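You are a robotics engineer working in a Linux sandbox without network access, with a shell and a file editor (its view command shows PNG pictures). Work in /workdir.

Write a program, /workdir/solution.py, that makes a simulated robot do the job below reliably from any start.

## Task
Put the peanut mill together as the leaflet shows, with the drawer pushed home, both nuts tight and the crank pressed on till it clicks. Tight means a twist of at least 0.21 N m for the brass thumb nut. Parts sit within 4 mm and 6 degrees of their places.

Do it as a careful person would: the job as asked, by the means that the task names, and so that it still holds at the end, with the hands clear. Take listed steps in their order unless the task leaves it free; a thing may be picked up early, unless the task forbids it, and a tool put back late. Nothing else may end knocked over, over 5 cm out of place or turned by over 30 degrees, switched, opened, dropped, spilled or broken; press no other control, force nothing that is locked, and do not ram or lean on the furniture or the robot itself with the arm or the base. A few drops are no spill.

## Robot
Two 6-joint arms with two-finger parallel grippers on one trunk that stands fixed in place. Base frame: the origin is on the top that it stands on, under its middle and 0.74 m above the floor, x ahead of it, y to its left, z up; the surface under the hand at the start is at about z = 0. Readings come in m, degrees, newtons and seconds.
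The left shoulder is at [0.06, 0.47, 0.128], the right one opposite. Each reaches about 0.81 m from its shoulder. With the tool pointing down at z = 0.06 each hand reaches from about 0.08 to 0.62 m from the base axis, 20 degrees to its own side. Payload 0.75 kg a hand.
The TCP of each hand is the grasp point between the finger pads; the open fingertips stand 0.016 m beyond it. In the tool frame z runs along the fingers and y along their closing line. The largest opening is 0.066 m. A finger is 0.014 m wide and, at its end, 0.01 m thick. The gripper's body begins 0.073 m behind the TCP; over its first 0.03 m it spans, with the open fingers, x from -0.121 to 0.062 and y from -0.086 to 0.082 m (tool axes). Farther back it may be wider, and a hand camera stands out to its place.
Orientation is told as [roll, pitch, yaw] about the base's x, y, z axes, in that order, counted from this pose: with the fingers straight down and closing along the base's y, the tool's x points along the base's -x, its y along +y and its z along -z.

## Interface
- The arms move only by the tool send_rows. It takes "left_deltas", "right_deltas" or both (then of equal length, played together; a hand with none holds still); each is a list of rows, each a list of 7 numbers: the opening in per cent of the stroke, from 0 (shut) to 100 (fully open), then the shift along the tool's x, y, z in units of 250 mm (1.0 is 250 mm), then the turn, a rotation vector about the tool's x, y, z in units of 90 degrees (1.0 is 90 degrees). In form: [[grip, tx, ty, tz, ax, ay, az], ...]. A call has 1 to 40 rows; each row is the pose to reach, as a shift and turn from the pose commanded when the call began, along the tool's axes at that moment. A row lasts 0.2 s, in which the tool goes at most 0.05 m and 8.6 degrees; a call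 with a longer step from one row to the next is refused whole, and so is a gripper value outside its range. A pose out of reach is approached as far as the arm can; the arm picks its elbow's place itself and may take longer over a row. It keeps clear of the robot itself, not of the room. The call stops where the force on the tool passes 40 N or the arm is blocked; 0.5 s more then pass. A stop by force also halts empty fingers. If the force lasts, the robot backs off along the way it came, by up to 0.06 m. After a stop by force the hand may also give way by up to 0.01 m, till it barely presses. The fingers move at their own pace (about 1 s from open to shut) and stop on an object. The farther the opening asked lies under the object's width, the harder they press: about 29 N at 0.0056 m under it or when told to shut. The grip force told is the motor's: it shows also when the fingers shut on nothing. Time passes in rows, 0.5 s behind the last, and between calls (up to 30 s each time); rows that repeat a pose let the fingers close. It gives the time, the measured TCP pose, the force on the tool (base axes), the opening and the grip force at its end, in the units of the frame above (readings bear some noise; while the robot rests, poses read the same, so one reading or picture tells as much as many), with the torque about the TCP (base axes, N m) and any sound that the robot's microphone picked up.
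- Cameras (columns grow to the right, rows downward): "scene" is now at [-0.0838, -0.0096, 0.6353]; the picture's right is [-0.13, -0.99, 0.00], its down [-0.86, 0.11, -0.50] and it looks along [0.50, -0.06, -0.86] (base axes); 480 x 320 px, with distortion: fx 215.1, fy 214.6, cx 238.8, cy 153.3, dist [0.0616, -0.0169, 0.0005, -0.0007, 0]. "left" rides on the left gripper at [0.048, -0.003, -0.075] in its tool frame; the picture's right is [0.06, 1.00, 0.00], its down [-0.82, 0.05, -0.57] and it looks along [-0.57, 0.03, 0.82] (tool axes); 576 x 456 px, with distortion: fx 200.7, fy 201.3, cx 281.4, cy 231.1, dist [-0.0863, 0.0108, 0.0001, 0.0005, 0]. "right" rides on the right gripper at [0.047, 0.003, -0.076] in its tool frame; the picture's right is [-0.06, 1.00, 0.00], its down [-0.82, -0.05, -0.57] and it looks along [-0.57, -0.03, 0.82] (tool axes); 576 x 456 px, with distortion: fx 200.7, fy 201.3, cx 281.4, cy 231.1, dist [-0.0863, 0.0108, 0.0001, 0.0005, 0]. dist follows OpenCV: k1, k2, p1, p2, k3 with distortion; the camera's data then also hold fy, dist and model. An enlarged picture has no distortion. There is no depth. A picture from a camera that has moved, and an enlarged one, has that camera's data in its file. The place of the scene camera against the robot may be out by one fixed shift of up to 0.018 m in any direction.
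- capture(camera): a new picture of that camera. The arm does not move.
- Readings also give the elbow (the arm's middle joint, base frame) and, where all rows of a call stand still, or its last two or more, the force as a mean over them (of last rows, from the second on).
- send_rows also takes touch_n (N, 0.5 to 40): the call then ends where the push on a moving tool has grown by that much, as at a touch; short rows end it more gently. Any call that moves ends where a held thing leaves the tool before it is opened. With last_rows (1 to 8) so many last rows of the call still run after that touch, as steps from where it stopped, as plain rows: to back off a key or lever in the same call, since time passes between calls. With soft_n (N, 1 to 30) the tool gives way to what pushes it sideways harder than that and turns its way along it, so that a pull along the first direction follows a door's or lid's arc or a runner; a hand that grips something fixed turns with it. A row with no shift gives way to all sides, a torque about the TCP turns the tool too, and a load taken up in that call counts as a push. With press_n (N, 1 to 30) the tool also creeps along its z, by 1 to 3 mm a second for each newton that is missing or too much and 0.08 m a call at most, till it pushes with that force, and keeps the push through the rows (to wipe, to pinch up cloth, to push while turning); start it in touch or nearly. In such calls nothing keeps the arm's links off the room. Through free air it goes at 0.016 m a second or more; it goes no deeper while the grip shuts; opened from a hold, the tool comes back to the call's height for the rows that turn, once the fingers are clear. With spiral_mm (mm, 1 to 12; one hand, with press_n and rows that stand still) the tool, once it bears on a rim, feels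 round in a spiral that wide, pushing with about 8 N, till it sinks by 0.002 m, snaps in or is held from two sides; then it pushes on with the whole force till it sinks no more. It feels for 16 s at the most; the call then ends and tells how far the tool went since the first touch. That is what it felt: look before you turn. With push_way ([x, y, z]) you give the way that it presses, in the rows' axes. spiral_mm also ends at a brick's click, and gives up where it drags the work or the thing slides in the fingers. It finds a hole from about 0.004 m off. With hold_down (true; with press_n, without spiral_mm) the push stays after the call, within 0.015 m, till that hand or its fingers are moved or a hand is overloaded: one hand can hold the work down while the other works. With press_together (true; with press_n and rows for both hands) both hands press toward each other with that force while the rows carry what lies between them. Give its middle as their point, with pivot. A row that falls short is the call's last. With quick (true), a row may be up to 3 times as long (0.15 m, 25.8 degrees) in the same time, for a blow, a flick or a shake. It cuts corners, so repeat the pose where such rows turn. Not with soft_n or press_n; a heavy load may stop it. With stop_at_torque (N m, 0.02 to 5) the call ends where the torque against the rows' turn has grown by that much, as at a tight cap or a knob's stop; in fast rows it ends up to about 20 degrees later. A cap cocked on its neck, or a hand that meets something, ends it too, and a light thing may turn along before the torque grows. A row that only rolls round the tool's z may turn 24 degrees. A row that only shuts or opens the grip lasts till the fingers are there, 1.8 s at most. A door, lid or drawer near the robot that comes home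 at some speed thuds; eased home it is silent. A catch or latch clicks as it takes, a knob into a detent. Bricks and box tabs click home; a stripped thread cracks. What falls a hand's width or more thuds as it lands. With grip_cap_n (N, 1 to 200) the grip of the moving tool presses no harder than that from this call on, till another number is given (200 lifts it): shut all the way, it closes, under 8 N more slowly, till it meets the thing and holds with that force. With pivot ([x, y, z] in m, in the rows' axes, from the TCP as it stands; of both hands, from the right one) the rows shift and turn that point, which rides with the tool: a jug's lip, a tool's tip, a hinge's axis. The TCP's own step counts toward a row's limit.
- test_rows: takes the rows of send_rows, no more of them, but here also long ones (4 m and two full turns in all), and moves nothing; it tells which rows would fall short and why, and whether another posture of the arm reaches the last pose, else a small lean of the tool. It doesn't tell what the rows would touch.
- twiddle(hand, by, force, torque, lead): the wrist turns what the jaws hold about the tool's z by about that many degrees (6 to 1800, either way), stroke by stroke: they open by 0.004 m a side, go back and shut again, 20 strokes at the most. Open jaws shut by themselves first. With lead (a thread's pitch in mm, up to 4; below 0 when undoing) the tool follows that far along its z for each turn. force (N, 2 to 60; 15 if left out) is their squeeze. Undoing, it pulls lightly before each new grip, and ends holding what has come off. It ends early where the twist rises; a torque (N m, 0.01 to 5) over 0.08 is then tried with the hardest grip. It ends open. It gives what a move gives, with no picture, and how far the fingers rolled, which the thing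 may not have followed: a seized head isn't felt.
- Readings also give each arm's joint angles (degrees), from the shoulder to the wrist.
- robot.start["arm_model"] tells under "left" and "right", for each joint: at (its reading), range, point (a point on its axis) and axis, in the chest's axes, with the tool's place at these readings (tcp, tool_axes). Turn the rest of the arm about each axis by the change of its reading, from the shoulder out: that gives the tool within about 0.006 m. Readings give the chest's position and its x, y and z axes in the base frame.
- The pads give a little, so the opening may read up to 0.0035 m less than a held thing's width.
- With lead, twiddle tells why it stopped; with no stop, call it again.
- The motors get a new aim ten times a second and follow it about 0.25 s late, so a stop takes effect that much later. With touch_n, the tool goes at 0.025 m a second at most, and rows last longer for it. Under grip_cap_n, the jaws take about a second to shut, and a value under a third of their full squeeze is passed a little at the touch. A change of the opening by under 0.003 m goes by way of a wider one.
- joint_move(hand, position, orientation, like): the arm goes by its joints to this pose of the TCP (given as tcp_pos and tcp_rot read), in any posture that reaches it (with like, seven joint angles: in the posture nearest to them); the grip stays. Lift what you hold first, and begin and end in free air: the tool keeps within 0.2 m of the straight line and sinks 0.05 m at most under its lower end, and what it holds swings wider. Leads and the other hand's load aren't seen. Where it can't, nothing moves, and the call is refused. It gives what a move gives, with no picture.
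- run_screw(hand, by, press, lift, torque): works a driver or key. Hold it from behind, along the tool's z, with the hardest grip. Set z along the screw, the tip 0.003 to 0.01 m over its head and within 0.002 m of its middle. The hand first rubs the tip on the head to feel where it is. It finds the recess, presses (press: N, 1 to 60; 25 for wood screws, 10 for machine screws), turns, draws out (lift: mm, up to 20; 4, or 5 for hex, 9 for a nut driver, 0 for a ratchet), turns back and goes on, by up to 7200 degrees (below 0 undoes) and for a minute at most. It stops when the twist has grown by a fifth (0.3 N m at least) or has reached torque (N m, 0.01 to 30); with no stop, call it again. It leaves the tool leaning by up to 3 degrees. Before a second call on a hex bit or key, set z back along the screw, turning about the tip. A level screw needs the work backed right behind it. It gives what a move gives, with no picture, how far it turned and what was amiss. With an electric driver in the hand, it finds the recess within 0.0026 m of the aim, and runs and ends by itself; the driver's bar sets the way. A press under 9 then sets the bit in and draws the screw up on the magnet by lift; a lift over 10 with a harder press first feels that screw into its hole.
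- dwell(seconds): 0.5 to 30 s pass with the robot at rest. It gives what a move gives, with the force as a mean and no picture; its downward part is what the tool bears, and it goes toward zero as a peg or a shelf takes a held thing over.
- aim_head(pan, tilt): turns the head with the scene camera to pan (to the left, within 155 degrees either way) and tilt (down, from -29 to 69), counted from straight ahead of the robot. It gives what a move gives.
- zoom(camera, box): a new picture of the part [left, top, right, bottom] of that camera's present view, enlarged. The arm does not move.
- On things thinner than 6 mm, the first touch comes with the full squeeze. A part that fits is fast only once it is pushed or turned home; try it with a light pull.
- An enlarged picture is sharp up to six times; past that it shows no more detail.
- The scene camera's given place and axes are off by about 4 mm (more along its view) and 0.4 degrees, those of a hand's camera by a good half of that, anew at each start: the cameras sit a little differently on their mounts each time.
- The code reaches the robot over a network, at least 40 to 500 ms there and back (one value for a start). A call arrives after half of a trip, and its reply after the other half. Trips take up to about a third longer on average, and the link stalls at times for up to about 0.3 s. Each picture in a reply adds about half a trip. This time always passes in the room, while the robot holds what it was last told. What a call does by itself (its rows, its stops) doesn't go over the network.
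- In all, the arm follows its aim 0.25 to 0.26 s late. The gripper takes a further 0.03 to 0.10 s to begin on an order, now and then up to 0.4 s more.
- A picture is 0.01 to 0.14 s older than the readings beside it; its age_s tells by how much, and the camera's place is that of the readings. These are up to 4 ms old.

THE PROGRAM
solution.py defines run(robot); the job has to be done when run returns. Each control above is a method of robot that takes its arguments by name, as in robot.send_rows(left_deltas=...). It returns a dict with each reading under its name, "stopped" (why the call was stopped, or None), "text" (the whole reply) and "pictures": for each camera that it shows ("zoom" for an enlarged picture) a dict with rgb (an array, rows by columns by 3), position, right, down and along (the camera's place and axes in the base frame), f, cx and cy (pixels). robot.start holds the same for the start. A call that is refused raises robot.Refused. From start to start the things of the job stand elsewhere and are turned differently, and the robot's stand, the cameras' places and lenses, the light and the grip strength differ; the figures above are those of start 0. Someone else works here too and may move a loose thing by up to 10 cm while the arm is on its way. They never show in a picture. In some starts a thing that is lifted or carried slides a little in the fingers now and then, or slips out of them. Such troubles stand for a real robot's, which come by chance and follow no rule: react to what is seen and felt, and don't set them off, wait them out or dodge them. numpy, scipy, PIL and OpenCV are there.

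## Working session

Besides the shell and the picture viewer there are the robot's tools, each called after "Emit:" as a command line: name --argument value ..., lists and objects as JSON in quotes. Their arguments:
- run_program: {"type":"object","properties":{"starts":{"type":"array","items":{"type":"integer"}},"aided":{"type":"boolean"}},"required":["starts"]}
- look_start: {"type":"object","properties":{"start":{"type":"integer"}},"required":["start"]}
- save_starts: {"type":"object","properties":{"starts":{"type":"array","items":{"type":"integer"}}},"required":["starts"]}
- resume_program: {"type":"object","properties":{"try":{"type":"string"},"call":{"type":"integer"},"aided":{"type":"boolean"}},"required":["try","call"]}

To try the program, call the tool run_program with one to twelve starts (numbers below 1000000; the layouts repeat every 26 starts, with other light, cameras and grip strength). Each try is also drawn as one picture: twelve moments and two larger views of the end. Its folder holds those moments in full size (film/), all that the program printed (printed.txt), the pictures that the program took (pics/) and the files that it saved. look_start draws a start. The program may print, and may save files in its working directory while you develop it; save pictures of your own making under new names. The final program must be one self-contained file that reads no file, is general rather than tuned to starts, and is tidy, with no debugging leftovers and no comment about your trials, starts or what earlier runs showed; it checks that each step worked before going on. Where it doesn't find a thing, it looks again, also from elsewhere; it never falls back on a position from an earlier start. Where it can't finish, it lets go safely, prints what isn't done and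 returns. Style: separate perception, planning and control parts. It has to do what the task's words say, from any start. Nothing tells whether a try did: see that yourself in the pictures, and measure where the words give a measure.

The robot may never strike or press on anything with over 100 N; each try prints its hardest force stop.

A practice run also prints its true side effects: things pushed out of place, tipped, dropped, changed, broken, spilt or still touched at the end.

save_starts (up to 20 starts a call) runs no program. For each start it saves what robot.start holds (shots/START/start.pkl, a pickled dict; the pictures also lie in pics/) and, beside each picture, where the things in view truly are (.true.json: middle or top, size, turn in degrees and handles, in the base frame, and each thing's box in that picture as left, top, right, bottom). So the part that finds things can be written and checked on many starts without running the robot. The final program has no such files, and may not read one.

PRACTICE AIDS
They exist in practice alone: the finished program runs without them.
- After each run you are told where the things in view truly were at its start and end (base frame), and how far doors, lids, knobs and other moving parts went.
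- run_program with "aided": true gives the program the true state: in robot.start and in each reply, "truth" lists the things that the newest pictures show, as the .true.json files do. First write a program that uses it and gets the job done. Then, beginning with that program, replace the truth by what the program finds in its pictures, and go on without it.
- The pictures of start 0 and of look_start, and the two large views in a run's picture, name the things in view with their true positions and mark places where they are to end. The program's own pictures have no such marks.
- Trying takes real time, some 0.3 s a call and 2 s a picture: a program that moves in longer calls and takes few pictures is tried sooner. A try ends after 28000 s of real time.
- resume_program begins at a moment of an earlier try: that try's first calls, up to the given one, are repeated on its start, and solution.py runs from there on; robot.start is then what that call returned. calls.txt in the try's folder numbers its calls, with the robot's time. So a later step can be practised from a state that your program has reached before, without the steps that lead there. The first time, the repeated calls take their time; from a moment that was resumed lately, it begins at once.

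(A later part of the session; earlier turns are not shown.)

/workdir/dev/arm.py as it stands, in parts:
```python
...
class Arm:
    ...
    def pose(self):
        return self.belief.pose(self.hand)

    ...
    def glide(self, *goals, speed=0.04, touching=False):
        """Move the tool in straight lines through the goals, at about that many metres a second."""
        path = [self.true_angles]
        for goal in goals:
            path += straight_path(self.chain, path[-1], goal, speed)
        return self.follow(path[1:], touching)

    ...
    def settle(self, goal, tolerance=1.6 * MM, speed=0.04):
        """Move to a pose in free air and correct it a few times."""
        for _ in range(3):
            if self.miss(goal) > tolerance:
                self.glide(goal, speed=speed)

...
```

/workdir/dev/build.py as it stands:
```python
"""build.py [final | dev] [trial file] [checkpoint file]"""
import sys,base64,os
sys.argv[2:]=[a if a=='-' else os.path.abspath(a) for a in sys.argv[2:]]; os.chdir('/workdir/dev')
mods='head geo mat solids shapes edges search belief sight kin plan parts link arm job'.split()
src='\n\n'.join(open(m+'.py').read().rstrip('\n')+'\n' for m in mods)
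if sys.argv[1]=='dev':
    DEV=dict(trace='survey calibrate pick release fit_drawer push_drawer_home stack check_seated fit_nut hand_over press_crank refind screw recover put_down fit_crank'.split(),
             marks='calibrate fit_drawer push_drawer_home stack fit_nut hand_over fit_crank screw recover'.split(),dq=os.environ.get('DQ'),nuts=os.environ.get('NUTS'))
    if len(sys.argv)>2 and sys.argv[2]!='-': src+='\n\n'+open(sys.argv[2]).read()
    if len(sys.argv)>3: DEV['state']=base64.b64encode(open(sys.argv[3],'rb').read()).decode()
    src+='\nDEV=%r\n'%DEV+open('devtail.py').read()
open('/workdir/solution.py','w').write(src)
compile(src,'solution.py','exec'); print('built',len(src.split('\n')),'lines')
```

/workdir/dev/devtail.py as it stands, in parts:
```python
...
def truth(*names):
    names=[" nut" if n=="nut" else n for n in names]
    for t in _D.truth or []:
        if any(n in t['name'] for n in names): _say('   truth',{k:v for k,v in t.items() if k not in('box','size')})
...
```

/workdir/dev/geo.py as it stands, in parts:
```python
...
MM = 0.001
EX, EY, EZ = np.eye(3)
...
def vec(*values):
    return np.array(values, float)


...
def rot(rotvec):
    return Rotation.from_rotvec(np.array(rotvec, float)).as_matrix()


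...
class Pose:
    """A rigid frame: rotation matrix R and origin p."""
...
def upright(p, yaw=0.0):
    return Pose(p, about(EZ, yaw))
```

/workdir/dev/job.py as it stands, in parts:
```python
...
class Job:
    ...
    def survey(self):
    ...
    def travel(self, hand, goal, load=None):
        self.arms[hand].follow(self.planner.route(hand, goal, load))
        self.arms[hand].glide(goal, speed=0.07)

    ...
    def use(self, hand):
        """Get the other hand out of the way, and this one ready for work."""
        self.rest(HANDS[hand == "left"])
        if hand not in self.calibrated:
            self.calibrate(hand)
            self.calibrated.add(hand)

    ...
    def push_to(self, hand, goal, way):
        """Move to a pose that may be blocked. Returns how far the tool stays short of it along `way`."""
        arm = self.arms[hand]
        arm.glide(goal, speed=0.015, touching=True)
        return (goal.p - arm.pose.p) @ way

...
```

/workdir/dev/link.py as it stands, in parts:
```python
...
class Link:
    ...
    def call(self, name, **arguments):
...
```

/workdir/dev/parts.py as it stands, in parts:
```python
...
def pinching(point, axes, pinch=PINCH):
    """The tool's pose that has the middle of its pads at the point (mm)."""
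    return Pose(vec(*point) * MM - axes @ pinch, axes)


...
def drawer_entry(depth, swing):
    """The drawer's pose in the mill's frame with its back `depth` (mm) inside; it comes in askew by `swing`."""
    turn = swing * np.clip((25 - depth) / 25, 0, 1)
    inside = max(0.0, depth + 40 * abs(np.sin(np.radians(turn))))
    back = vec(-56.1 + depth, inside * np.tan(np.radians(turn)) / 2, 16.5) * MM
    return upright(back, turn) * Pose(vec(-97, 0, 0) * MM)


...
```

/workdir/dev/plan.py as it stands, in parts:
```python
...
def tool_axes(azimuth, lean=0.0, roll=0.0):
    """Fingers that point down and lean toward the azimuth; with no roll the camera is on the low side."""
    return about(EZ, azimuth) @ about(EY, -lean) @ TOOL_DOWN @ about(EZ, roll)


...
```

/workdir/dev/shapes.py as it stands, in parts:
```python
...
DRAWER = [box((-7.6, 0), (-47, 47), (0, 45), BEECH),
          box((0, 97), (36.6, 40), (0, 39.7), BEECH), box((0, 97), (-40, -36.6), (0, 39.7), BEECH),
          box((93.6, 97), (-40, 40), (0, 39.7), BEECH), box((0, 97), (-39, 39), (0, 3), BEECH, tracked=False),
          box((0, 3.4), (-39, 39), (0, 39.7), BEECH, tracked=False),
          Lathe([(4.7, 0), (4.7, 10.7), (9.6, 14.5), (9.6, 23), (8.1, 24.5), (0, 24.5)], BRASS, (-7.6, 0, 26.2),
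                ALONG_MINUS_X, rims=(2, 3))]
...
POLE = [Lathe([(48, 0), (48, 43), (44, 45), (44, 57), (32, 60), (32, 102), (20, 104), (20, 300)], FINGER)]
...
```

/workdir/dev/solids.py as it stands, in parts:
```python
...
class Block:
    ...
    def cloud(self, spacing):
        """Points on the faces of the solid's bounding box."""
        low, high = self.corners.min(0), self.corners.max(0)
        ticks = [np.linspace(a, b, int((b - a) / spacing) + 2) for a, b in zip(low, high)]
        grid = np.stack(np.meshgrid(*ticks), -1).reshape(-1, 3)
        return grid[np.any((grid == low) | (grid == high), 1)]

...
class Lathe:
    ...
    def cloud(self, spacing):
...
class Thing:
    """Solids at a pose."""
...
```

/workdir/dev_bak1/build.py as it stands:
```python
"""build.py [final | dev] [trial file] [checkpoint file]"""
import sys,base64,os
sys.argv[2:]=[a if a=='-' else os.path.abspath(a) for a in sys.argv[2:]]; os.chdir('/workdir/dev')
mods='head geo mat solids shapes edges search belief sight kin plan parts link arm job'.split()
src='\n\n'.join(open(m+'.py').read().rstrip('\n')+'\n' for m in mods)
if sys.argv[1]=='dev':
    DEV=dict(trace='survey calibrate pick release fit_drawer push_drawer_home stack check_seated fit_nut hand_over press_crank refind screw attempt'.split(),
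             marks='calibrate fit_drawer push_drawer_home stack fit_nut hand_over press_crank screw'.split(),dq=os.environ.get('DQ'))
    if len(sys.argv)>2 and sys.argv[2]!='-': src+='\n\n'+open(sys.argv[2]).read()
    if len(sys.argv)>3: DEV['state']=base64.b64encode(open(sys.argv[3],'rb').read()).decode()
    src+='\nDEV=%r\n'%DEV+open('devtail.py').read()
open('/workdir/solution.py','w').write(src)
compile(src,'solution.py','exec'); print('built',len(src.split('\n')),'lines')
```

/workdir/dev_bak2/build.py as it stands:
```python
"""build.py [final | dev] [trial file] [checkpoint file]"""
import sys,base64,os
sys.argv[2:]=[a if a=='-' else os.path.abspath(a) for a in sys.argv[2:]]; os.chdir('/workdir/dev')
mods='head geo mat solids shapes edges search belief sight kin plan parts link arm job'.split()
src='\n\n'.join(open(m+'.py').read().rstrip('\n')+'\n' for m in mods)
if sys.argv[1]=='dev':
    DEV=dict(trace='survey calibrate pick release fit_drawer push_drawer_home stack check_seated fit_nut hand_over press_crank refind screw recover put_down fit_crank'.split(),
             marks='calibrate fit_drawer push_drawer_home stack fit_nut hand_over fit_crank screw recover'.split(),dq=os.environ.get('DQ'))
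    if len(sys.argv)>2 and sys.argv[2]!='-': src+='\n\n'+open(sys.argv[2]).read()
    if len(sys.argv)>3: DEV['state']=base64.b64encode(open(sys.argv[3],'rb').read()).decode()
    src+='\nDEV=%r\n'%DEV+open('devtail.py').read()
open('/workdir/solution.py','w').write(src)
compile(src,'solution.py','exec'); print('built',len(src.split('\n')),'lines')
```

```bash
cd /workdir && cat > /tmp/a.py <<'EOF'
import sys; sys.path.insert(0,"/workdir/dev"); from off import *
B={0:(.223,.069,0),1:(.236,.06,13),2:(.244,.037,-9),3:(.226,.03,-5),4:(.223,.073,-3),5:(.207,.044,8),6:(.234,.06,-9),7:(.238,.037,-10),8:(.241,.064,-6),9:(.234,.051,-13),10:(.233,.058,-15),11:(.227,.034,1),12:(.219,.062,-10)}
def room(mill,d=-8):
    c=Thing(DRAWER,mill*drawer_entry(d,0)).cloud(2*MM); return 1000*np.min(np.hypot(c[:,0],c[:,1]))-48
for k,(x,y,a) in B.items():
    mill=upright((x,y,0),a)*Pose((.0101,0,0)); print(k,round(room(mill),1))
r=np.random.default_rng(0); v=np.array([room(upright((r.uniform(.205,.245),r.uniform(.028,.075),0),r.uniform(-15,15))*Pose((.0101,0,0))) for _ in range(300)]); print(np.percentile(v,[1,5,10,20,30,50]))
EOF
python3 /tmp/a.py
cat > /tmp/tr.py <<'EOF'
def trial(robot):
    job=Job(robot); job.survey(); job.use('left'); arm=job.arms['left']; mill=job.belief.pose('body')
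    def at(x): return mill*pinching((-55-9+x,0,70),tool_axes(0))
    arm.opening=0.0
    job.travel('left',at(-10)); arm.settle(at(-6))
    for x in range(0,50,4):
        job.push_to('left',at(x),mill.R[:,0]); job.link.call('capture',camera='scene'); truth('body')
    arm.glide(at(-5))
EOF
python3 dev/build.py dev /tmp/tr.py
```

```text
0 20.1
1 12.3
2 33.5
3 9.2
4 23.0
5 -19.2
6 31.8
7 27.9
8 37.3
9 32.1
10 38.3
11 1.6
12 21.7
[-17.78  -9.61  -4.42   0.73   4.36  13.  ]
built 1877 lines
```

Emit:
run_program --starts '[5]' --aided true

```text
start 5: the program ran to its end; ended at 105 s after 38 calls; force stops 0; side effects: none; picture: runs/027_start5/film.png
truly, at the start (base frame, m): peanut mill body middle [0.207, 0.044, 0.063], turned -82.0 degrees; mill drawer middle [0.173, 0.281, 0.027], turned -87.0 degrees; grinding ring middle [0.067, -0.161, 0.015], turned -91.0 degrees; grinding spindle middle [0.161, -0.313, 0.063], turned -91.0 degrees; mill hopper middle [0.263, -0.225, 0.032], turned -91.0 degrees; hopper cover middle [0.164, -0.193, 0.017], turned -91.0 degrees; brass thumb nut middle [0.054, 0.306, 0.013], turned -87.0 degrees; brass thumb nut middle [0.058, 0.242, 0.013], turned -87.0 degrees; mill crank middle [0.072, -0.278, 0.031], turned -91.0 degrees; peanut mill leaflet middle [0.494, 0.076, 0.133], turned -85.0 degrees; mill parts tray middle [0.163, -0.233, 0.017], turned -91.0 degrees; large pastry sheet middle [0.444, -0.42, 0.016]; blue pastry board middle [0.48, -0.42, 0.008], turned -90.0 degrees; drawer tray middle [0.141, 0.279, 0.007], turned -87.0 degrees
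truly, at the end (base frame, m): peanut mill body middle [0.207, 0.044, 0.063], turned -82.0 degrees; mill drawer middle [0.173, 0.281, 0.027], turned -87.0 degrees; grinding ring middle [0.067, -0.161, 0.015], turned -91.0 degrees; grinding spindle middle [0.161, -0.313, 0.063], turned -91.0 degrees; mill hopper middle [0.263, -0.225, 0.032], turned -91.0 degrees; hopper cover middle [0.164, -0.193, 0.017], turned -91.0 degrees; brass thumb nut middle [0.054, 0.306, 0.013], turned -87.0 degrees; brass thumb nut middle [0.058, 0.242, 0.013], turned -87.0 degrees; mill crank middle [0.072, -0.278, 0.031], turned -91.0 degrees; drawer tray middle [0.141, 0.279, 0.007], turned -87.0 degrees; large pastry sheet middle [0.444, -0.42, 0.016]; mill parts tray middle [0.163, -0.233, 0.017], turned -91.0 degrees; blue pastry board middle [0.48, -0.42, 0.008], turned -90.0 degrees; peanut mill leaflet middle [0.494, 0.076, 0.133], turned -85.0 degrees
```

```bash
cd /workdir && ./lg 027 8 50 150 | grep -v truth
```

```text
[8 49s] move l 126.5 to [138 30 97] err [0 -1 -1.3] [0.3 -0.4 -0.3] F [-1 7 -0] gap 0.0
[9 50s] move l 16.8 to [138 30 79] err [-0.7 1.3 1.1] [-0.2 0.2 0.3] F [0 -2 1] gap 0.0
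[10 52s] move l 4.8 to [142 31 79] err [-0.1 1.9 -0.2] [0 -0.1 0.3] F [-1 4 0] gap 0.0
[11 53s] move l 1.9 to [142 31 79] err [-0.3 1.1 -0.7] [0.4 0.2 -0.2] F [-1 6 -1] gap 0.0
[12 55s] move l T 6.3 to [148 31 79] err [-0.7 -0.3 -0.2] [0 0 -0.1] F [-2 3 -2] gap 0.0
[14 57s] move l T 4.7 to [152 32 79] err [-4.7 -1.7 0.3] [-0.2 0.1 -0.5] F [-3 4 -1] gap 0.0
[16 59s] move l T 9.0 to [156 33 79] err [-8.7 -2.4 0.4] [-0.3 0.2 -0.6] F [-4 2 -0] gap 0.0
[18 62s] move l T 13.0 to [160 33 79] err [-12.7 -2.7 -0.4] [-0.1 0.5 -1.2] F [-6 4 1] gap 0.0
[20 65s] move l T 16.9 to [164 34 79] err [-16.2 -4.1 -1.3] [0 0.8 -1.4] F [-6 2 2] gap 0.0
[22 69s] move l T 20.8 to [167 34 79] err [-20.2 -4.6 -1.1] [0 1.3 -1.8] F [-7 -5 -3] gap 0.0
[24 72s] move l T 24.8 to [171 35 79] err [-24.1 -5 -0.9] [-0.3 1.6 -2] F [-8 -2 -3] gap 0.0
[26 76s] move l T 28.6 to [175 36 79] err [-28 -5.5 0.3] [-0.3 1.7 -2.6] F [-11 4 -3] gap 0.0
[28 81s] move l T 32.5 to [179 36 79] err [-31.7 -7.2 0.2] [-0.2 2 -3] F [-13 8 3] gap 0.0
[30 86s] move l T 36.5 to [183 37 79] err [-35.8 -8.6 -1.9] [-0.3 2.2 -3.1] F [-12 -1 -0] gap 0.0
[32 91s] move l T 40.9 to [187 37 79] err [-39.7 -8.5 -1.2] [-0.2 2.3 -3.5] F [-13 2 -6] gap 0.0
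[34 96s] move l T 44.6 to [191 38 79] err [-43.5 -9.6 -0.4] [-0.5 2.5 -3.9] F [-16 4 -1] gap 0.0
[36 103s] move l T 48.6 to [195 39 79] err [-47.3 -11.1 -0.4] [-0.2 2.9 -4.2] F [-18 6 2] gap 0.0
[38 105s] move l 6.1 to [143 31 79] err [-0.2 0 -0.9] [-0.2 0.2 -0.1] F [1 -5 -1] gap 0.0
[38 105s] === checkpoint 38 end offsets [-0.9 0 0 2.8 1.8 0.1] [0 0 0 0 0 0]
[38 105s] real time 181
```

```bash
cd /workdir && cat > /tmp/a.py <<'EOF'
import sys; sys.path.insert(0,"/workdir/dev"); from off import *
def entry(depth,pitch):
    tilt=np.radians(pitch*np.clip(1-depth/26,0,1)); slack=7+40*(1-np.cos(tilt))-max(depth,0)*np.tan(tilt)
    return Pose(vec(-55+depth-40*np.sin(tilt),0,14+min(slack/2,3.2))*MM,rot(EY*tilt))*Pose(vec(-97,0,0)*MM),slack
pr=POLE[0].profile; dense=np.concatenate([np.linspace(a,b,60) for a,b in zip(pr[:-1],pr[1:])])
def room(P):
    c=Thing(DRAWER,P).cloud(3*MM); r=np.hypot(c[:,0],c[:,1]); k=r<.09
    if not k.any(): return 40
    rz=np.c_[r,c[:,2]][k]; d=np.linalg.norm(rz[:,None]-dense,axis=2).min(1)*np.where(rz[:,0]<np.interp(rz[:,1],pr[:,1],pr[:,0]),-1,1); return 1000*d.min()
for x,y,a in ((.207,.044,8),(.204,.03,8),(.227,.034,1)):
    mill=upright((x,y,0),a)*Pose((.0101,0,0))
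    for P in (0,15,22,30,36,42):
        print(x,P,[int(room(mill*entry(d,P)[0])) for d in (-8,-4,0,4,8,12,16,20,26,32)],'slack',[round(float(entry(d,P)[1]),1) for d in (0,8,12,16,20)])
EOF
python3 /tmp/a.py
```

```text
0.207 0 [-15, -12, -9, -6, -2, 1, 5, 9, 15, 21] slack [7.0, 7.0, 7.0, 7.0, 7.0]
0.207 15 [-2, 1, 5, 4, 1, 4, 7, 9, 15, 21] slack [8.4, 6.2, 5.7, 5.6, 5.9]
0.207 22 [0, 4, 8, 10, 10, 6, 8, 9, 15, 21] slack [9.9, 6.2, 5.3, 5.1, 5.4]
0.207 30 [5, 9, 13, 13, 15, 13, 9, 11, 15, 21] slack [12.4, 6.6, 5.1, 4.5, 4.9]
0.207 36 [11, 15, 19, 17, 17, 18, 11, 12, 15, 21] slack [14.6, 7.0, 5.0, 4.2, 4.5]
0.207 42 [21, 25, 28, 22, 20, 20, 15, 12, 15, 21] slack [17.3, 7.6, 5.1, 3.9, 4.2]
0.204 0 [-22, -18, -15, -11, -7, -3, 0, 4, 10, 16] slack [7.0, 7.0, 7.0, 7.0, 7.0]
0.204 15 [-9, -5, -1, 2, -1, -1, 2, 3, 10, 16] slack [8.4, 6.2, 5.7, 5.6, 5.9]
0.204 22 [-6, -2, 1, 3, 6, 1, 2, 4, 10, 16] slack [9.9, 6.2, 5.3, 5.1, 5.4]
0.204 30 [-1, 2, 6, 7, 8, 10, 3, 6, 10, 16] slack [12.4, 6.6, 5.1, 4.5, 4.9]
0.204 36 [5, 9, 12, 10, 11, 12, 6, 6, 10, 16] slack [14.6, 7.0, 5.0, 4.2, 4.5]
0.204 42 [16, 19, 22, 16, 13, 13, 11, 6, 10, 16] slack [17.3, 7.6, 5.1, 3.9, 4.2]
0.227 0 [2, 6, 9, 13, 17, 21, 24, 28, 34, 40] slack [7.0, 7.0, 7.0, 7.0, 7.0]
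0.227 15 [13, 15, 18, 19, 21, 23, 25, 28, 34, 40] slack [8.4, 6.2, 5.7, 5.6, 5.9]
0.227 22 [18, 22, 26, 26, 25, 25, 27, 28, 34, 40] slack [9.9, 6.2, 5.3, 5.1, 5.4]
0.227 30 [23, 27, 30, 31, 32, 29, 28, 29, 34, 40] slack [12.4, 6.6, 5.1, 4.5, 4.9]
0.227 36 [31, 34, 37, 34, 35, 33, 30, 30, 34, 40] slack [14.6, 7.0, 5.0, 4.2, 4.5]
0.227 42 [38, 42, 45, 40, 37, 37, 32, 31, 34, 40] slack [17.3, 7.6, 5.1, 3.9, 4.2]
```

```bash
cd /workdir && ./lg 026_start7 196 290 150 | grep -v "body OK\|truth.*\(ring\|hopper\|crank\|spindle\|leaflet\|tray\|drawer\)" | sed 's/ roll \(.\) \[\([^]]*\)\]/ roll/' | cut -c1-135| awk 'NR<48 || NR>88'
```

```text
[196 670s] move r T 10.3 to [232 -46 128] err [0.3 -0.1 1.6] [0 0.1 -0.1] F [0 1 8] gap 26.5 [0.3 -82 107.1] [-0.2 0 -162.9]
[197 670s] see right hopper OK 0.85/84 moved [0 0 0.1] [0 0 0] in mill [0.5 1.5 96.8] [-0.1 -0.4 -0.4]
[197 670s] see right far nut OK 0.76/54 moved [0 0 -0] [0 -0.1 0] in mill [-0.1 -81.9 107.5] [0 0.1 -162.9]
[197 670s] === checkpoint 197 screw ['right', 'far nut'] offsets [1.4 0.8 -0.5 -4.6 0.2 -1] [1.1 0.3 0.2 -4.1 -0.2 0.9]
[198 674s] roll pinch [1 -81.2 121] [0 -0.1 59] F [2 2 -1] gap 26.5 21.8 4.3s
[199 685s] roll pinch [0.3 -81.6 121.8] [0 -0.1 121.1] F [2 4 0] gap 34.8 0.0 10.6s
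[200 695s] roll pinch [-0.2 -81.4 121.9] [0.2 -0.1 121.9] F [2 3 0] gap 34.8 0.1 10.0s
[201 705s] roll pinch [0 -82.1 122] [0.1 0 122.1] F [0 2 -0] gap 34.8 0.1 9.7s
[202 714s] roll pinch [0.4 -81.5 121.8] [0.1 -0.3 121.8] F [1 2 -0] gap 34.8 0.1 9.5s
[203 724s] roll pinch [-0.3 -82.2 121.7] [0.1 0 122.3] F [0 0 -1] gap 34.8 0.0 9.7s
[204 734s] roll pinch [0.3 -81.9 120.7] [0.1 -0.2 122] F [0 0 0] gap 34.8 0.1 9.7s
[205 743s] roll pinch [0.1 -82.1 120.2] [0 -0.2 121.9] F [0 0 0] gap 34.8 0.0 9.7s
[206 753s] roll pinch [-0.3 -81.8 120.1] [0.2 -0.2 122.3] F [0 -1 0] gap 34.8 0.0 9.5s
[207 763s] roll pinch [-0.3 -82.6 119.1] [0 0 121.9] F [-2 -2 -1] gap 34.8 0.1 9.9s
[208 772s] roll pinch [-0.3 -82.3 118.4] [0.1 -0.1 121.9] F [-1 -2 0] gap 34.8 0.1 9.5s
[209 782s] roll pinch [0.3 -82.1 117.7] [0 -0.3 122] F [0 -1 -1] gap 34.8 0.0 9.7s
[210 786s] twist r False turned [0.4 -0.1 -0.2] [0.1 0.1 -63.1] torque [0.08, -0.01, 0.09] gap 26.4 21.8
[211 788s] roll pinch [0.6 -82 117.5] [0 -0.3 121.2] F [0 -1 0] gap 34.8 0.0 2.4s
[212 791s] twist r False turned [0.2 0.2 -0.7] [0.3 0.1 -62.8] torque [0.11, -0.03, 0.18] gap 26.6 22.1
[213 794s] roll pinch [0.7 -80.8 117] [0.1 -0.7 120.7] F [0 2 0] gap 34.6 0.0 2.5s
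[214 797s] send_rows {'stop_at_torque': 0.26} stopped in row 7 (right hand): the torque grew by the amount asked; the commanded pose is
[214 797s] twist r True turned [-0.8 -0.3 -0.2] [-0.1 0.2 -22.7] torque [-0.04, 0.01, -0.12] gap 26.4 21.9
[215 799s] roll pinch [-1.7 -81.5 116.5] [0.4 -0.2 121.9] F [1 3 0] gap 34.7 0.1 2.1s
[216 803s] twist r False turned [2.2 -0.9 0.2] [-0.2 0.5 -63.1] torque [-0.02, 0.08, 0.22] gap 27.3 22.1
[217 805s] roll pinch [-0.1 -82.9 116.8] [0.3 0 120.8] F [1 2 -1] gap 34.4 0.0 2.1s
[218 810s] twist r False turned [0.7 0.7 0] [-0.1 0.1 -62.8] torque [0.01, 0.03, 0.23] gap 27.2 21.4
[219 812s] roll pinch [0.3 -82.1 116.8] [0.3 -0.4 121] F [1 2 0] gap 34.1 0.1 2.3s
[220 816s] twist r False turned [-0.3 -0.5 0] [-0.1 0.2 -62.8] torque [0.07, -0.07, 0.24] gap 27.2 21.9
[221 819s] roll pinch [-0.3 -83.1 117.2] [0.2 0 120.9] F [1 2 0] gap 34.3 0.0 2.3s
[222 823s] twist r False turned [-0.4 -0.5 0] [-0.3 0 -62.9] torque [0.08, -0.04, 0.26] gap 27.2 21.9
[223 826s] roll pinch [-0.4 -82.8 117.2] [0.1 -0.2 120.8] F [1 2 -1] gap 34.1 0.1 2.3s
[224 830s] twist r False turned [0.5 0 0.1] [0 0.1 -62.5] torque [0.0, 0.02, 0.22] gap 27.2 21.8
[225 832s] roll pinch [-0.1 -82.9 117.3] [0.1 -0.2 120.4] F [-1 -1 1] gap 35.0 0.1 2.1s
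[226 837s] twist r False turned [0.9 0.9 -0.2] [0.3 0 -62.5] torque [0.03, -0.02, 0.29] gap 27.1 22.4
[227 839s] roll pinch [-0.7 -82.8 117.2] [0 -0.1 120.6] F [0 -1 0] gap 35.1 0.1 2.3s
[228 844s] twist r False turned [1.1 0.3 -0.1] [0.3 0 -62.6] torque [0.05, -0.01, 0.28] gap 27.0 21.9
[229 846s] roll pinch [-0.1 -82.4 117.2] [0 -0.4 120.7] F [0 3 1] gap 35.2 0.1 2.3s
[230 851s] twist r False turned [0.4 0.1 0] [0.3 0.2 -62.8] torque [-0.06, 0.09, 0.29] gap 27.1 22.2
[231 853s] roll pinch [-0.2 -82 117.5] [0.1 -0.4 120.8] F [2 1 1] gap 35.2 0.1 2.3s
[232 857s] twist r False turned [0.5 -0.2 0] [0.2 0.2 -62.8] torque [-0.05, 0.05, 0.3] gap 27.1 21.5
[233 860s] roll pinch [0 -82.9 117.2] [-0.2 -0.3 120.5] F [-1 -1 -1] gap 35.0 0.1 2.5s
[234 864s] twist r False turned [0.5 0.8 0.3] [0.6 0 -62.4] torque [0.05, 0.02, 0.29] gap 27.1 22.5
[235 866s] roll pinch [-0.5 -82.7 117.3] [-0.1 -0.3 120.8] F [-1 2 1] gap 35.0 0.0 2.3s
[236 871s] twist r False turned [0.2 -0.4 0] [0 0 -62.6] torque [0.03, 0.03, 0.32] gap 27.0 21.9
[237 873s] roll pinch [-1.1 -82.6 117.3] [0 -0.1 120.5] F [0 0 2] gap 35.1 0.1 2.3s
[238 877s] twist r False turned [1.2 -0.1 0.1] [0.2 -0.1 -62.7] torque [-0.08, 0.04, 0.25] gap 27.2 22.1
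[239 880s] roll pinch [-0.3 -82.6 117.3] [-0.1 -0.3 120.7] F [-1 -1 0] gap 34.7 0.0 2.4s
[281 1022s] roll pinch [0.4 -82.9 115] [-0.2 0 120.3] F [0 -1 1] gap 34.5 0.0 2.3s
[281 1022s] !!! trouble in screw : the far nut does not get tight
[281 1022s] !!! trouble in fit_nut : the far nut does not get tight
[281 1022s] === checkpoint 281 recover ['far nut'] offsets [1.4 0.8 -0.5 -4.6 0.2 -1] [1.1 0.3 0.2 -4.1 -0.2 0.9]
[282 1022s] truth {'name': 'peanut mill body', 'centre': [0.238, 0.037, 0.063], 'yaw': -100.0, 'tilt': 0, 'foot_top_z': [0.0, 0.125]}
[282 1022s] truth {'name': 'brass thumb nut', 'centre': [0.234, -0.046, 0.11], 'yaw': 67.0, 'tilt': 0, 'foot_top_z': [0.101, 0.119]}
[282 1022s] truth {'name': 'brass thumb nut', 'centre': [0.262, 0.116, 0.11], 'yaw': 175.0, 'tilt': 0, 'foot_top_z': [0.101, 0.119]}
[283 1024s] grip r 45 gap 44.8 force 0.1
[284 1026s] move r 30.0 to [233 -47 154] err [-0.5 -1.2 -1.6] [-0.2 0.1 0.1] F [0 0 -3] gap 44.8
[285 1031s] move r 335.8 to [300 -360 258] err [0.5 1.4 4.1] [2 -0.3 0.5] F [1 0 -2] gap 44.8
[286 1033s] move r 22.1 to [300 -360 240] err [1.1 0.2 0.6] [-0.2 -0.4 0.4] F [0 -1 2] gap 44.8
[286 1033s] --- refind ['far nut']
[288 1033s] !!! trouble in refind : the far nut is not to be seen
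[288 1033s] !!! trouble in recover : the far nut is not to be seen
[288 1033s] Trouble('the far nut is not to be seen')
[288 1033s] === checkpoint 288 end offsets [1.4 0.8 -0.5 -4.6 0.2 -1] [1.2 0.4 0.2 -4.1 -0.2 0.9]
[288 1033s] real time 1873
```

```bash
cd /workdir; ls; wc -l dev/*.py; cat dev/build.py
```

```text
dev
dev_bak1
dev_bak2
lg
mont.py
pics
runs
shots
solution.py
start0
   173 dev/arm.py
    36 dev/base0.py
   100 dev/belief.py
    13 dev/build.py
    42 dev/bundle.py
    27 dev/cal_body.py
    34 dev/cal_dr.py
    47 dev/cal_fing.py
    42 dev/cal_parts.py
    43 dev/calib.py
   118 dev/devtail.py
    56 dev/dv.py
   252 dev/edges.py
    76 dev/geo.py
    20 dev/head.py
   374 dev/job.py
    62 dev/kin.py
    31 dev/link.py
    43 dev/mat.py
    35 dev/off.py
    87 dev/parts.py
   118 dev/plan.py
    75 dev/search.py
    87 dev/shapes.py
    82 dev/sight.py
   138 dev/solids.py
    15 dev/t_search.py
  2226 total
"""build.py [final | dev] [trial file] [checkpoint file]"""
import sys,base64,os
sys.argv[2:]=[a if a=='-' else os.path.abspath(a) for a in sys.argv[2:]]; os.chdir('/workdir/dev')
mods='head geo mat solids shapes edges search belief sight kin plan parts link arm job'.split()
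src='\n\n'.join(open(m+'.py').read().rstrip('\n')+'\n' for m in mods)
if sys.argv[1]=='dev':
    DEV=dict(trace='survey calibrate pick release fit_drawer push_drawer_home stack check_seated fit_nut hand_over press_crank refind screw recover put_down fit_crank'.split(),
             marks='calibrate fit_drawer push_drawer_home stack fit_nut hand_over fit_crank screw recover'.split(),dq=os.environ.get('DQ'),nuts=os.environ.get('NUTS'))
    if len(sys.argv)>2 and sys.argv[2]!='-': src+='\n\n'+open(sys.argv[2]).read()
    if len(sys.argv)>3: DEV['state']=base64.b64encode(open(sys.argv[3],'rb').read()).decode()
    src+='\nDEV=%r\n'%DEV+open('devtail.py').read()
open('/workdir/solution.py','w').write(src)
compile(src,'solution.py','exec'); print('built',len(src.split('\n')),'lines')
```

```bash
cd /workdir; cat dev/job.py
```

```text
# ----------------------------------------------------------------------------
# The job
# ----------------------------------------------------------------------------
NUDGED = spread((8, 8, 1), 1.0, 8)
SLIPPED = spread(4, 5, 5)
TRIES = 4
STROKE, FREE_STROKES, MOST_STROKES = 64.0, 34, 70
THREAD_START, PITCH, TIGHT = 108 * MM, 1.25 * MM, 0.26
ROCKED = spread(0.7, 1, 1)
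SEEN_FROM_ABOVE = ("drawer", "hopper", "cover", "crank")
REST = {"left": Pose((0.30, 0.40, 0.24), tool_axes(-15)), "right": Pose((0.30, -0.36, 0.24), tool_axes(25))}


class Job:
    def __init__(self, robot):
        self.link = Link(robot)
        self.belief = self.link.belief
        self.sight = Sight(self.link)
        self.planner = Planner(self.sight)
        self.arms = {hand: Arm(self.link, hand) for hand in HANDS}
        self.grasp, self.calibrated = None, set()

    # Looking ----------------------------------------------------------------
    def survey(self):
        views = {side: self.sight.survey(area) for side, area in TABLE_HALVES.items()}
        for name, side in (("body", "left"), ("cover", "right"), ("ring", "right"), ("crank", "right"),
                           ("hopper", "right"), ("drawer", "left"), ("near nut", "left"), ("far nut", "left"),
                           ("spindle", "right")):
            sides = sorted(TABLE_HALVES, key=lambda other: other != side)
            if not any(self.sight.find(views[half], name, TABLE_HALVES[half]) for half in sides):
                raise Trouble(f"the {name} is not to be seen")

    def calibrate(self, hand):
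        """Show the mill and the fingers to the hand's camera."""
        mill = self.belief.pose("body")
        azimuth = bearing(self.link.chains[hand].shoulder, mill.p)
        back = about(EZ, azimuth) @ vec(-0.06, 0, 0.19)
        self.travel(hand, Pose(mill.p + back, tool_axes(azimuth, 5)))
        tips = self.belief.pose(hand)([(0, y, z) for y in (-0.045, 0.045) for z in (0, 0.02)])
        view = self.sight.picture(hand, np.r_[self.sight.thing("body").cloud(0.05), tips], 15 * MM)
        if not (self.sight.measure(view, hand) and self.sight.measure(view, "body", NUDGED)):
            raise Trouble("the mill is not where it was")

    def look_at(self, hand, name, slack=NUDGED):
        view = self.sight.picture(hand, self.sight.thing(name).cloud(0.02), 14 * MM)
        return self.sight.measure(view, name, slack)

    def look_at_work(self, hand, name):
        """Measure the held part against the mill, from the hand and, where it shows, from above."""
        seat, seen = SEATS[name], set()
        target = seat.place.p * vec(1, 1, 0)
        around = self.belief.pose("body")([target + vec(x, y, 73) * MM for x in (-50, 50) for y in (-50, 50)])
        points = np.r_[self.sight.thing(name).cloud(0.02), around]
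        for camera in (hand, "scene") if name in SEEN_FROM_ABOVE else (hand,):
            if camera == "scene":
                points = np.r_[points, self.sight.thing("body").cloud(0.05)]
            view = self.sight.picture(camera, points, 8 * MM)
            for part, slack in (("body", NUDGED), *((guide, ROCKED) for guide in seat.guides), (name, SLIPPED)):
                if self.belief.knows(part) and self.sight.measure(view, part, slack):
                    seen.add(part)
        if name not in seen or len(seen) < 2:
            raise Trouble(f"the mill or the {name} is not to be seen")

    # Moving -----------------------------------------------------------------
    def travel(self, hand, goal, load=None):
        self.arms[hand].follow(self.planner.route(hand, goal, load))
        self.arms[hand].glide(goal, speed=0.07)

    def rest(self, hand):
        if np.linalg.norm(self.arms[hand].pose.p - REST[hand].p) > 0.05:
            self.travel(hand, REST[hand])

    def use(self, hand):
        """Get the other hand out of the way, and this one ready for work."""
        self.rest(HANDS[hand == "left"])
        if hand not in self.calibrated:
            self.calibrate(hand)
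            self.calibrated.add(hand)

    def holding(self, hand, name):
        """The tool's pose in the frame of the part that it holds."""
        return self.belief.pose(name).inv() * self.belief.pose(hand)

    def pick(self, hand, name, later_cost=lambda grasp: 0.0):
        arm = self.arms[hand]
        part = self.belief.pose(name)
        grasp = self.planner.best_grasp(hand, name, part, later_cost)[1]
        arm.opening = grasp.opening
        self.travel(hand, backed_off(part * grasp.tool, grasp.standoff))
        if not self.look_at(hand, name):
            raise Trouble(f"the {name} is not where it was")
        arm.settle(backed_off(self.belief.pose(name) * grasp.tool, 0.6 * grasp.standoff), 3 * MM)
        if not self.look_at(hand, name):
            raise Trouble(f"the {name} is not where it was")
        arm.settle(self.belief.pose(name) * grasp.tool, speed=0.03)
        arm.set_opening(0.0)
        if not -4.5 * MM < arm.gap - grasp.width < 4 * MM:
            raise Trouble(f"the {name} is not in the fingers")
        self.belief.put(name, self.belief.pose(name), spread(1.5, 2, 2), hand)
        self.grasp = grasp
        arm.glide(arm.pose.shifted(30 * MM * EZ))

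    def release(self, hand, name, onto=None):
        arm, grasp = self.arms[hand], self.grasp
        self.belief.put(name, self.belief.pose(name), spread(1.5, 1.5, 2), onto)
        arm.set_opening(min(grasp.opening, grasp.width + 16 * MM))
        arm.glide(backed_off(arm.pose, grasp.standoff), speed=0.05)

    def push_to(self, hand, goal, way):
        """Move to a pose that may be blocked. Returns how far the tool stays short of it along `way`."""
        arm = self.arms[hand]
        arm.glide(goal, speed=0.015, touching=True)
        return (goal.p - arm.pose.p) @ way

    # The steps --------------------------------------------------------------
    def fit_drawer(self, name):
        hand, arm = "left", self.arms["left"]
        self.use(hand)
        mill = self.belief.pose("body")
        swing = min((0, -8, 8, -14, 14, -20, 20), key=lambda s: abs(s) / 8 + sum(max(0.0, 9 - 1000 * np.min(np.linalg.norm(
            Thing(DRAWER[-1:], mill * drawer_entry(d, s)).cloud(4 * MM)[:, None] - self.planner.fixtures, axis=2)))
            for d in drawer_depths(s)))
        entries = [drawer_entry(depth, swing) for depth in drawer_depths(swing)]
        obstacles = self.planner.obstacles(hand, name, "body")
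        if self.belief.parent[name] != hand:
            self.pick(hand, name, lambda g: self.planner.cost(hand, [mill * entries[0] * g.tool], g.width, obstacles))

        def tool(entry, lift=0.0):
            return (self.belief.pose("body") * entry).shifted(lift * EZ) * self.holding(hand, name)

        self.travel(hand, tool(entries[0], 20 * MM), name)
        self.look_at_work(hand, name)
        arm.settle(tool(entries[0]))
        self.look_at_work(hand, name)
        arm.settle(tool(entries[0]))
        for entry in entries[1:]:
            if self.push_to(hand, tool(entry), mill.R[:, 0]) > 4 * MM:
                raise Trouble("the drawer catches")
        self.push_to(hand, tool(entries[-1], -3 * MM), -EZ)
        self.release(hand, name, "body")
        self.push_drawer_home()

    def push_drawer_home(self):
        hand, arm = "left", self.arms["left"]
        if not self.look_at(hand, "drawer"):
            raise Trouble("the drawer is not to be seen")
        mill = self.belief.pose("body")
        out = SEATS["drawer"].place.p[0] - (mill.inv() * self.belief.pose("drawer")).p[0]
        obstacles = self.planner.obstacles(hand, "drawer")

        def behind_knob(azimuth, distance):
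            return mill * pinching((-56.1 - 32.1 - 7 - distance / MM, 0, 38), tool_axes(azimuth))

        azimuth = min(range(-45, 46, 15), key=lambda a: abs(a) / 60 + self.planner.cost(
            hand, [behind_knob(a, out + 10 * MM), behind_knob(a, 0)], 0.0, obstacles))
        arm.opening = 0.0
        self.travel(hand, behind_knob(azimuth, out + 12 * MM))
        arm.settle(behind_knob(azimuth, out + 8 * MM), 2 * MM)
        for distance in (out / 2, 6 * MM, 0, -3 * MM, -6 * MM, -9 * MM):
            if self.push_to(hand, behind_knob(azimuth, distance), mill.R[:, 0]) > 2.5 * MM and distance < 1 * MM:
                break
        arm.glide(behind_knob(azimuth, 15 * MM))
        arm.opening = FULL_GAP
        arm.glide(behind_knob(azimuth, 15 * MM).shifted(60 * MM * EZ), speed=0.08)
        self.check_seated(hand, "drawer")

    def check_seated(self, hand, name):
        """Look whether the part sits in its place."""
        seat = self.belief.pose("body") * SEATS[name].place
        turned = seat if SHAPES[name].period == 360 else Pose(seat.p, self.belief.pose(name).R)
        self.belief.put(name, turned, spread(1.2, 1.5, 2), "body")
        view = self.sight.picture(hand, self.sight.thing(name).cloud(0.02), 30 * MM)
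        self.sight.measure(view, "body")
        if not (self.sight.measure(view, name, SLIPPED) and self.is_seated(name)):
            raise Trouble(f"the {name} does not sit in its place")

    def in_mill(self, name):
        return self.belief.pose("body").inv() * self.belief.pose(name)

    def height(self, name):
        return self.in_mill(name).p[2]

    def is_seated(self, name):
        pose, period = self.in_mill(name), SHAPES[name].period
        return (np.linalg.norm(pose.p - SEATS[name].place.p) < 3.2 * MM and pose.lean < 4
                and (not period or abs(wrap(pose.yaw, period)) < 4))

    def aiming(self, hand, name, azimuth):
        """A function for the tool's pose that has the held part upright over its seat, at a given height."""
        seat = SEATS[name]

        def tool(height, aside=(0, 0)):
            middle = self.in_mill("spindle")(EZ * 0.11) if "spindle" in seat.guides else seat.place.p
            place = self.belief.pose("body") * Pose(np.r_[middle[:2] + aside, height])
            return tool_for(place, self.holding(hand, name), azimuth)

        return tool

    def lower(self, hand, name, tool, depth, enough=3.5 * MM):
        """Lower the held part to that height. Where it catches, look again and feel around for the way."""
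        arm = self.arms[hand]
        for radius in vec(0, 1.3, 2.0, 2.0, 2.8, 0) * MM:
            if radius:
                level = self.height(name) - 3 * MM
                circle = [radius * vec(np.cos(a), np.sin(a)) for a in np.linspace(0, 2 * np.pi, 9)]
                arm.glide(*[tool(level, aside) for aside in ((0, 0), *circle, (0, 0))], speed=0.01, touching=True)
            while self.height(name) > depth + enough:
                aim = max(depth, self.height(name) - 12 * MM)
                arm.glide(tool(self.height(name) - 1 * MM), tool(aim), speed=0.02, touching=True)
                if aim == depth or self.height(name) > aim + 3.5 * MM:
                    break
            self.look_at_work(hand, name)
            if self.height(name) < depth + enough:
                return
        raise Trouble(f"the {name} does not find its way")

    def line_up(self, hand, name, tool, entry):
        """Bring the held part to just above the height at which it has to find its way."""
        arm = self.arms[hand]
        if self.height(name) > entry + 30 * MM:
            arm.glide(tool(entry + 20 * MM), speed=0.05)
        arm.glide(tool(min(self.height(name), entry + 16 * MM)), tool(entry + 5 * MM), speed=0.03)
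        self.look_at_work(hand, name)

    def bring(self, hand, name, azimuth=None):
        """Take a part and hold it over its seat. Returns the function that aims it."""
        seat, mill = SEATS[name], self.belief.pose("body")
        if azimuth is None and not SHAPES[name].period:
            azimuth = bearing(self.arms[hand].chain.shoulder, mill(seat.place.p))
        if self.belief.parent[name] != hand:
            self.pick(hand, name, lambda g: 0.0 if azimuth is not None else sum(self.planner.strain(
                hand, (mill * seat.place).shifted(EZ * lift) * g.tool) for lift in (0, 0.23 - seat.place.p[2])))
        tool = self.aiming(hand, name, azimuth)
        self.travel(hand, tool(seat.entries[0] + 18 * MM), name)
        self.look_at_work(hand, name)
        return tool

    def stack(self, name, hand="right"):
        """Take a part and lower it onto the mill."""
        self.use(hand)
        seat, tool = SEATS[name], self.bring(hand, name)
        for entry in seat.entries:
            if name == "hopper" and entry > 0.19:
                continue
            if self.height(name) > entry + 7 * MM:
                self.line_up(hand, name, tool, entry)
            if entry > seat.place.p[2] + 10 * MM:
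                self.lower(hand, name, tool, entry - 6 * MM)
        self.lower(hand, name, tool, seat.place.p[2] - 1.5 * MM)
        self.release(hand, name, "body")
        self.check_seated(hand, name)

    def hand_over(self, name, giver, taker):
        """Put a part down where the other hand reaches it."""
        self.use(giver)
        view = self.sight.survey(SHARED_AREA)
        spot, azimuth = self.planner.meeting_place(name, giver, taker, view)
        self.pick(giver, name)
        self.put_down(giver, name, spot, azimuth)

    def put_down(self, hand, name, spot, azimuth):
        arm = self.arms[hand]

        def tool(lift):
            return tool_for(spot.shifted(lift * EZ), self.holding(hand, name), azimuth)

        self.travel(hand, tool(14 * MM), name)
        self.look_at(hand, name, SLIPPED)
        for lift in vec(2, -2, -5, -8) * MM:
            if self.push_to(hand, tool(lift), -EZ) > 1.5 * MM and lift < 0:
                break
        self.release(hand, name)

    def fit_nut(self, name):
        side = np.sign(SEATS[name].place.p[1])
        hand, other = HANDS if side > 0 else HANDS[::-1]
        if self.belief.parent[name] is None and not self.planner.reaches(hand, name):
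            self.hand_over(name, other, hand)
        self.use(hand)
        inward = self.belief.pose("body").yaw - 90 * side
        tool = self.bring(hand, name, inward + STROKE / 2)
        self.line_up(hand, name, tool, SEATS[name].entries[0])
        self.lower(hand, name, tool, THREAD_START - 2.5 * MM, enough=3.6 * MM)
        self.screw(hand, name, side)
        self.release(hand, name, "body")
        self.check_seated(hand, name)

    def screw(self, hand, name, side):
        """Run the nut down in strokes that keep the fingers off the hopper, and prove that it is tight."""
        arm, seat = self.arms[hand], SEATS[name].place
        loose, light = self.grasp.width + 7 * MM, self.grasp.width - 3 * MM

        def tool(strokes):
            height = max(seat.p[2], THREAD_START - PITCH * strokes * STROKE / 360)
            return self.belief.pose("body") * Pose(np.r_[seat.p[:2], height]) * nut_grasp(-90 * side).tool

        def back(azimuth=STROKE / 2):
            return -wrap(bearing(tool(0).R[:, 0], (0, 0)) + azimuth - bearing(arm.pose.R[:, 0], (0, 0))), loose

        arm.roll(tool(0).shifted(-1.5 * MM * EZ), (STROKE, 0.0))
        self.belief.put(name, self.belief.pose("body") * seat, spread((0.5, 0.5, 4), 1, 2), "body")
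        for strokes in range(1, FREE_STROKES, 3):
            arm.roll(tool(strokes + 1), back(), *[(STROKE, light), (-STROKE, loose)] * 3)
        proofs = 0
        for _ in range(FREE_STROKES, MOST_STROKES):
            proofs = proofs + 1 if arm.twist_until(TIGHT, STROKE) else 0
            if arm.gap < light - 2 * MM:
                raise Trouble(f"the {name} has left its stud")
            arm.roll(tool(FREE_STROKES), back(STROKE / 2 if proofs < 2 else 0))
            if proofs == 2:
                return
        raise Trouble(f"the {name} does not get tight")

    def fit_crank(self, name):
        hand, seat = "right", SEATS[name]
        self.use(hand)
        tool = self.bring(hand, name)
        self.line_up(hand, name, tool, seat.entries[0])
        self.link.sounds = ""
        self.lower(hand, name, tool, seat.entries[0] - 6 * MM)
        for beyond in vec(-2, 2, 5, 8, 12, 16) * MM:
            self.arms[hand].glide(tool(seat.place.p[2] - beyond), speed=0.015, touching=True)
            if "snap" in self.link.sounds or "click" in self.link.sounds:
                break
        else:
            raise Trouble("the crank does not click")
        self.arms[hand].glide(tool(self.height(name) + 0.5 * MM), speed=0.015, touching=True)
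        self.release(hand, name, "body")
        self.check_seated(hand, name)

    # The whole job ----------------------------------------------------------
    def refind(self, name):
        views = {side: self.sight.survey(area) for side, area in TABLE_HALVES.items()}
        first = "left" if self.belief.pose(name).p[1] > 0 else "right"
        for half in sorted(TABLE_HALVES, key=lambda other: other != first):
            if self.sight.find(views[half], name, TABLE_HALVES[half]):
                return
        raise Trouble(f"the {name} is not to be seen")

    def recover(self, name):
        """Get the hands clear after a step has failed, and find out where the part is."""
        hand = self.belief.parent[name]
        if hand in HANDS:
            arm = self.arms[hand]
            if arm.gap > self.grasp.width - 3 * MM:
                arm.glide(arm.pose.shifted(25 * MM * EZ))
                return
            self.belief.put(name, self.belief.pose(name), NUDGED)
        for hand, arm in self.arms.items():
            if np.linalg.norm(arm.pose.p - REST[hand].p) > 0.05:
                arm.set_opening(max(arm.opening, arm.gap + 10 * MM))
                arm.glide(backed_off(arm.pose, 30 * MM))
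                self.rest(hand)
        self.refind(name)

    def attempt(self, step, name):
        for _ in range(TRIES - 1):
            try:
                return step(name)
            except Trouble:
                self.recover(name)
        return step(name)

    def assemble(self):
        self.survey()
        for step, name in ((self.fit_drawer, "drawer"), (self.stack, "ring"), (self.stack, "spindle"),
                           (self.stack, "hopper"), (self.fit_nut, "near nut"), (self.fit_nut, "far nut"),
                           (self.stack, "cover"), (self.fit_crank, "crank")):
            self.attempt(step, name)
        self.rest("right")


def run(robot):
    Job(robot).assemble()
```

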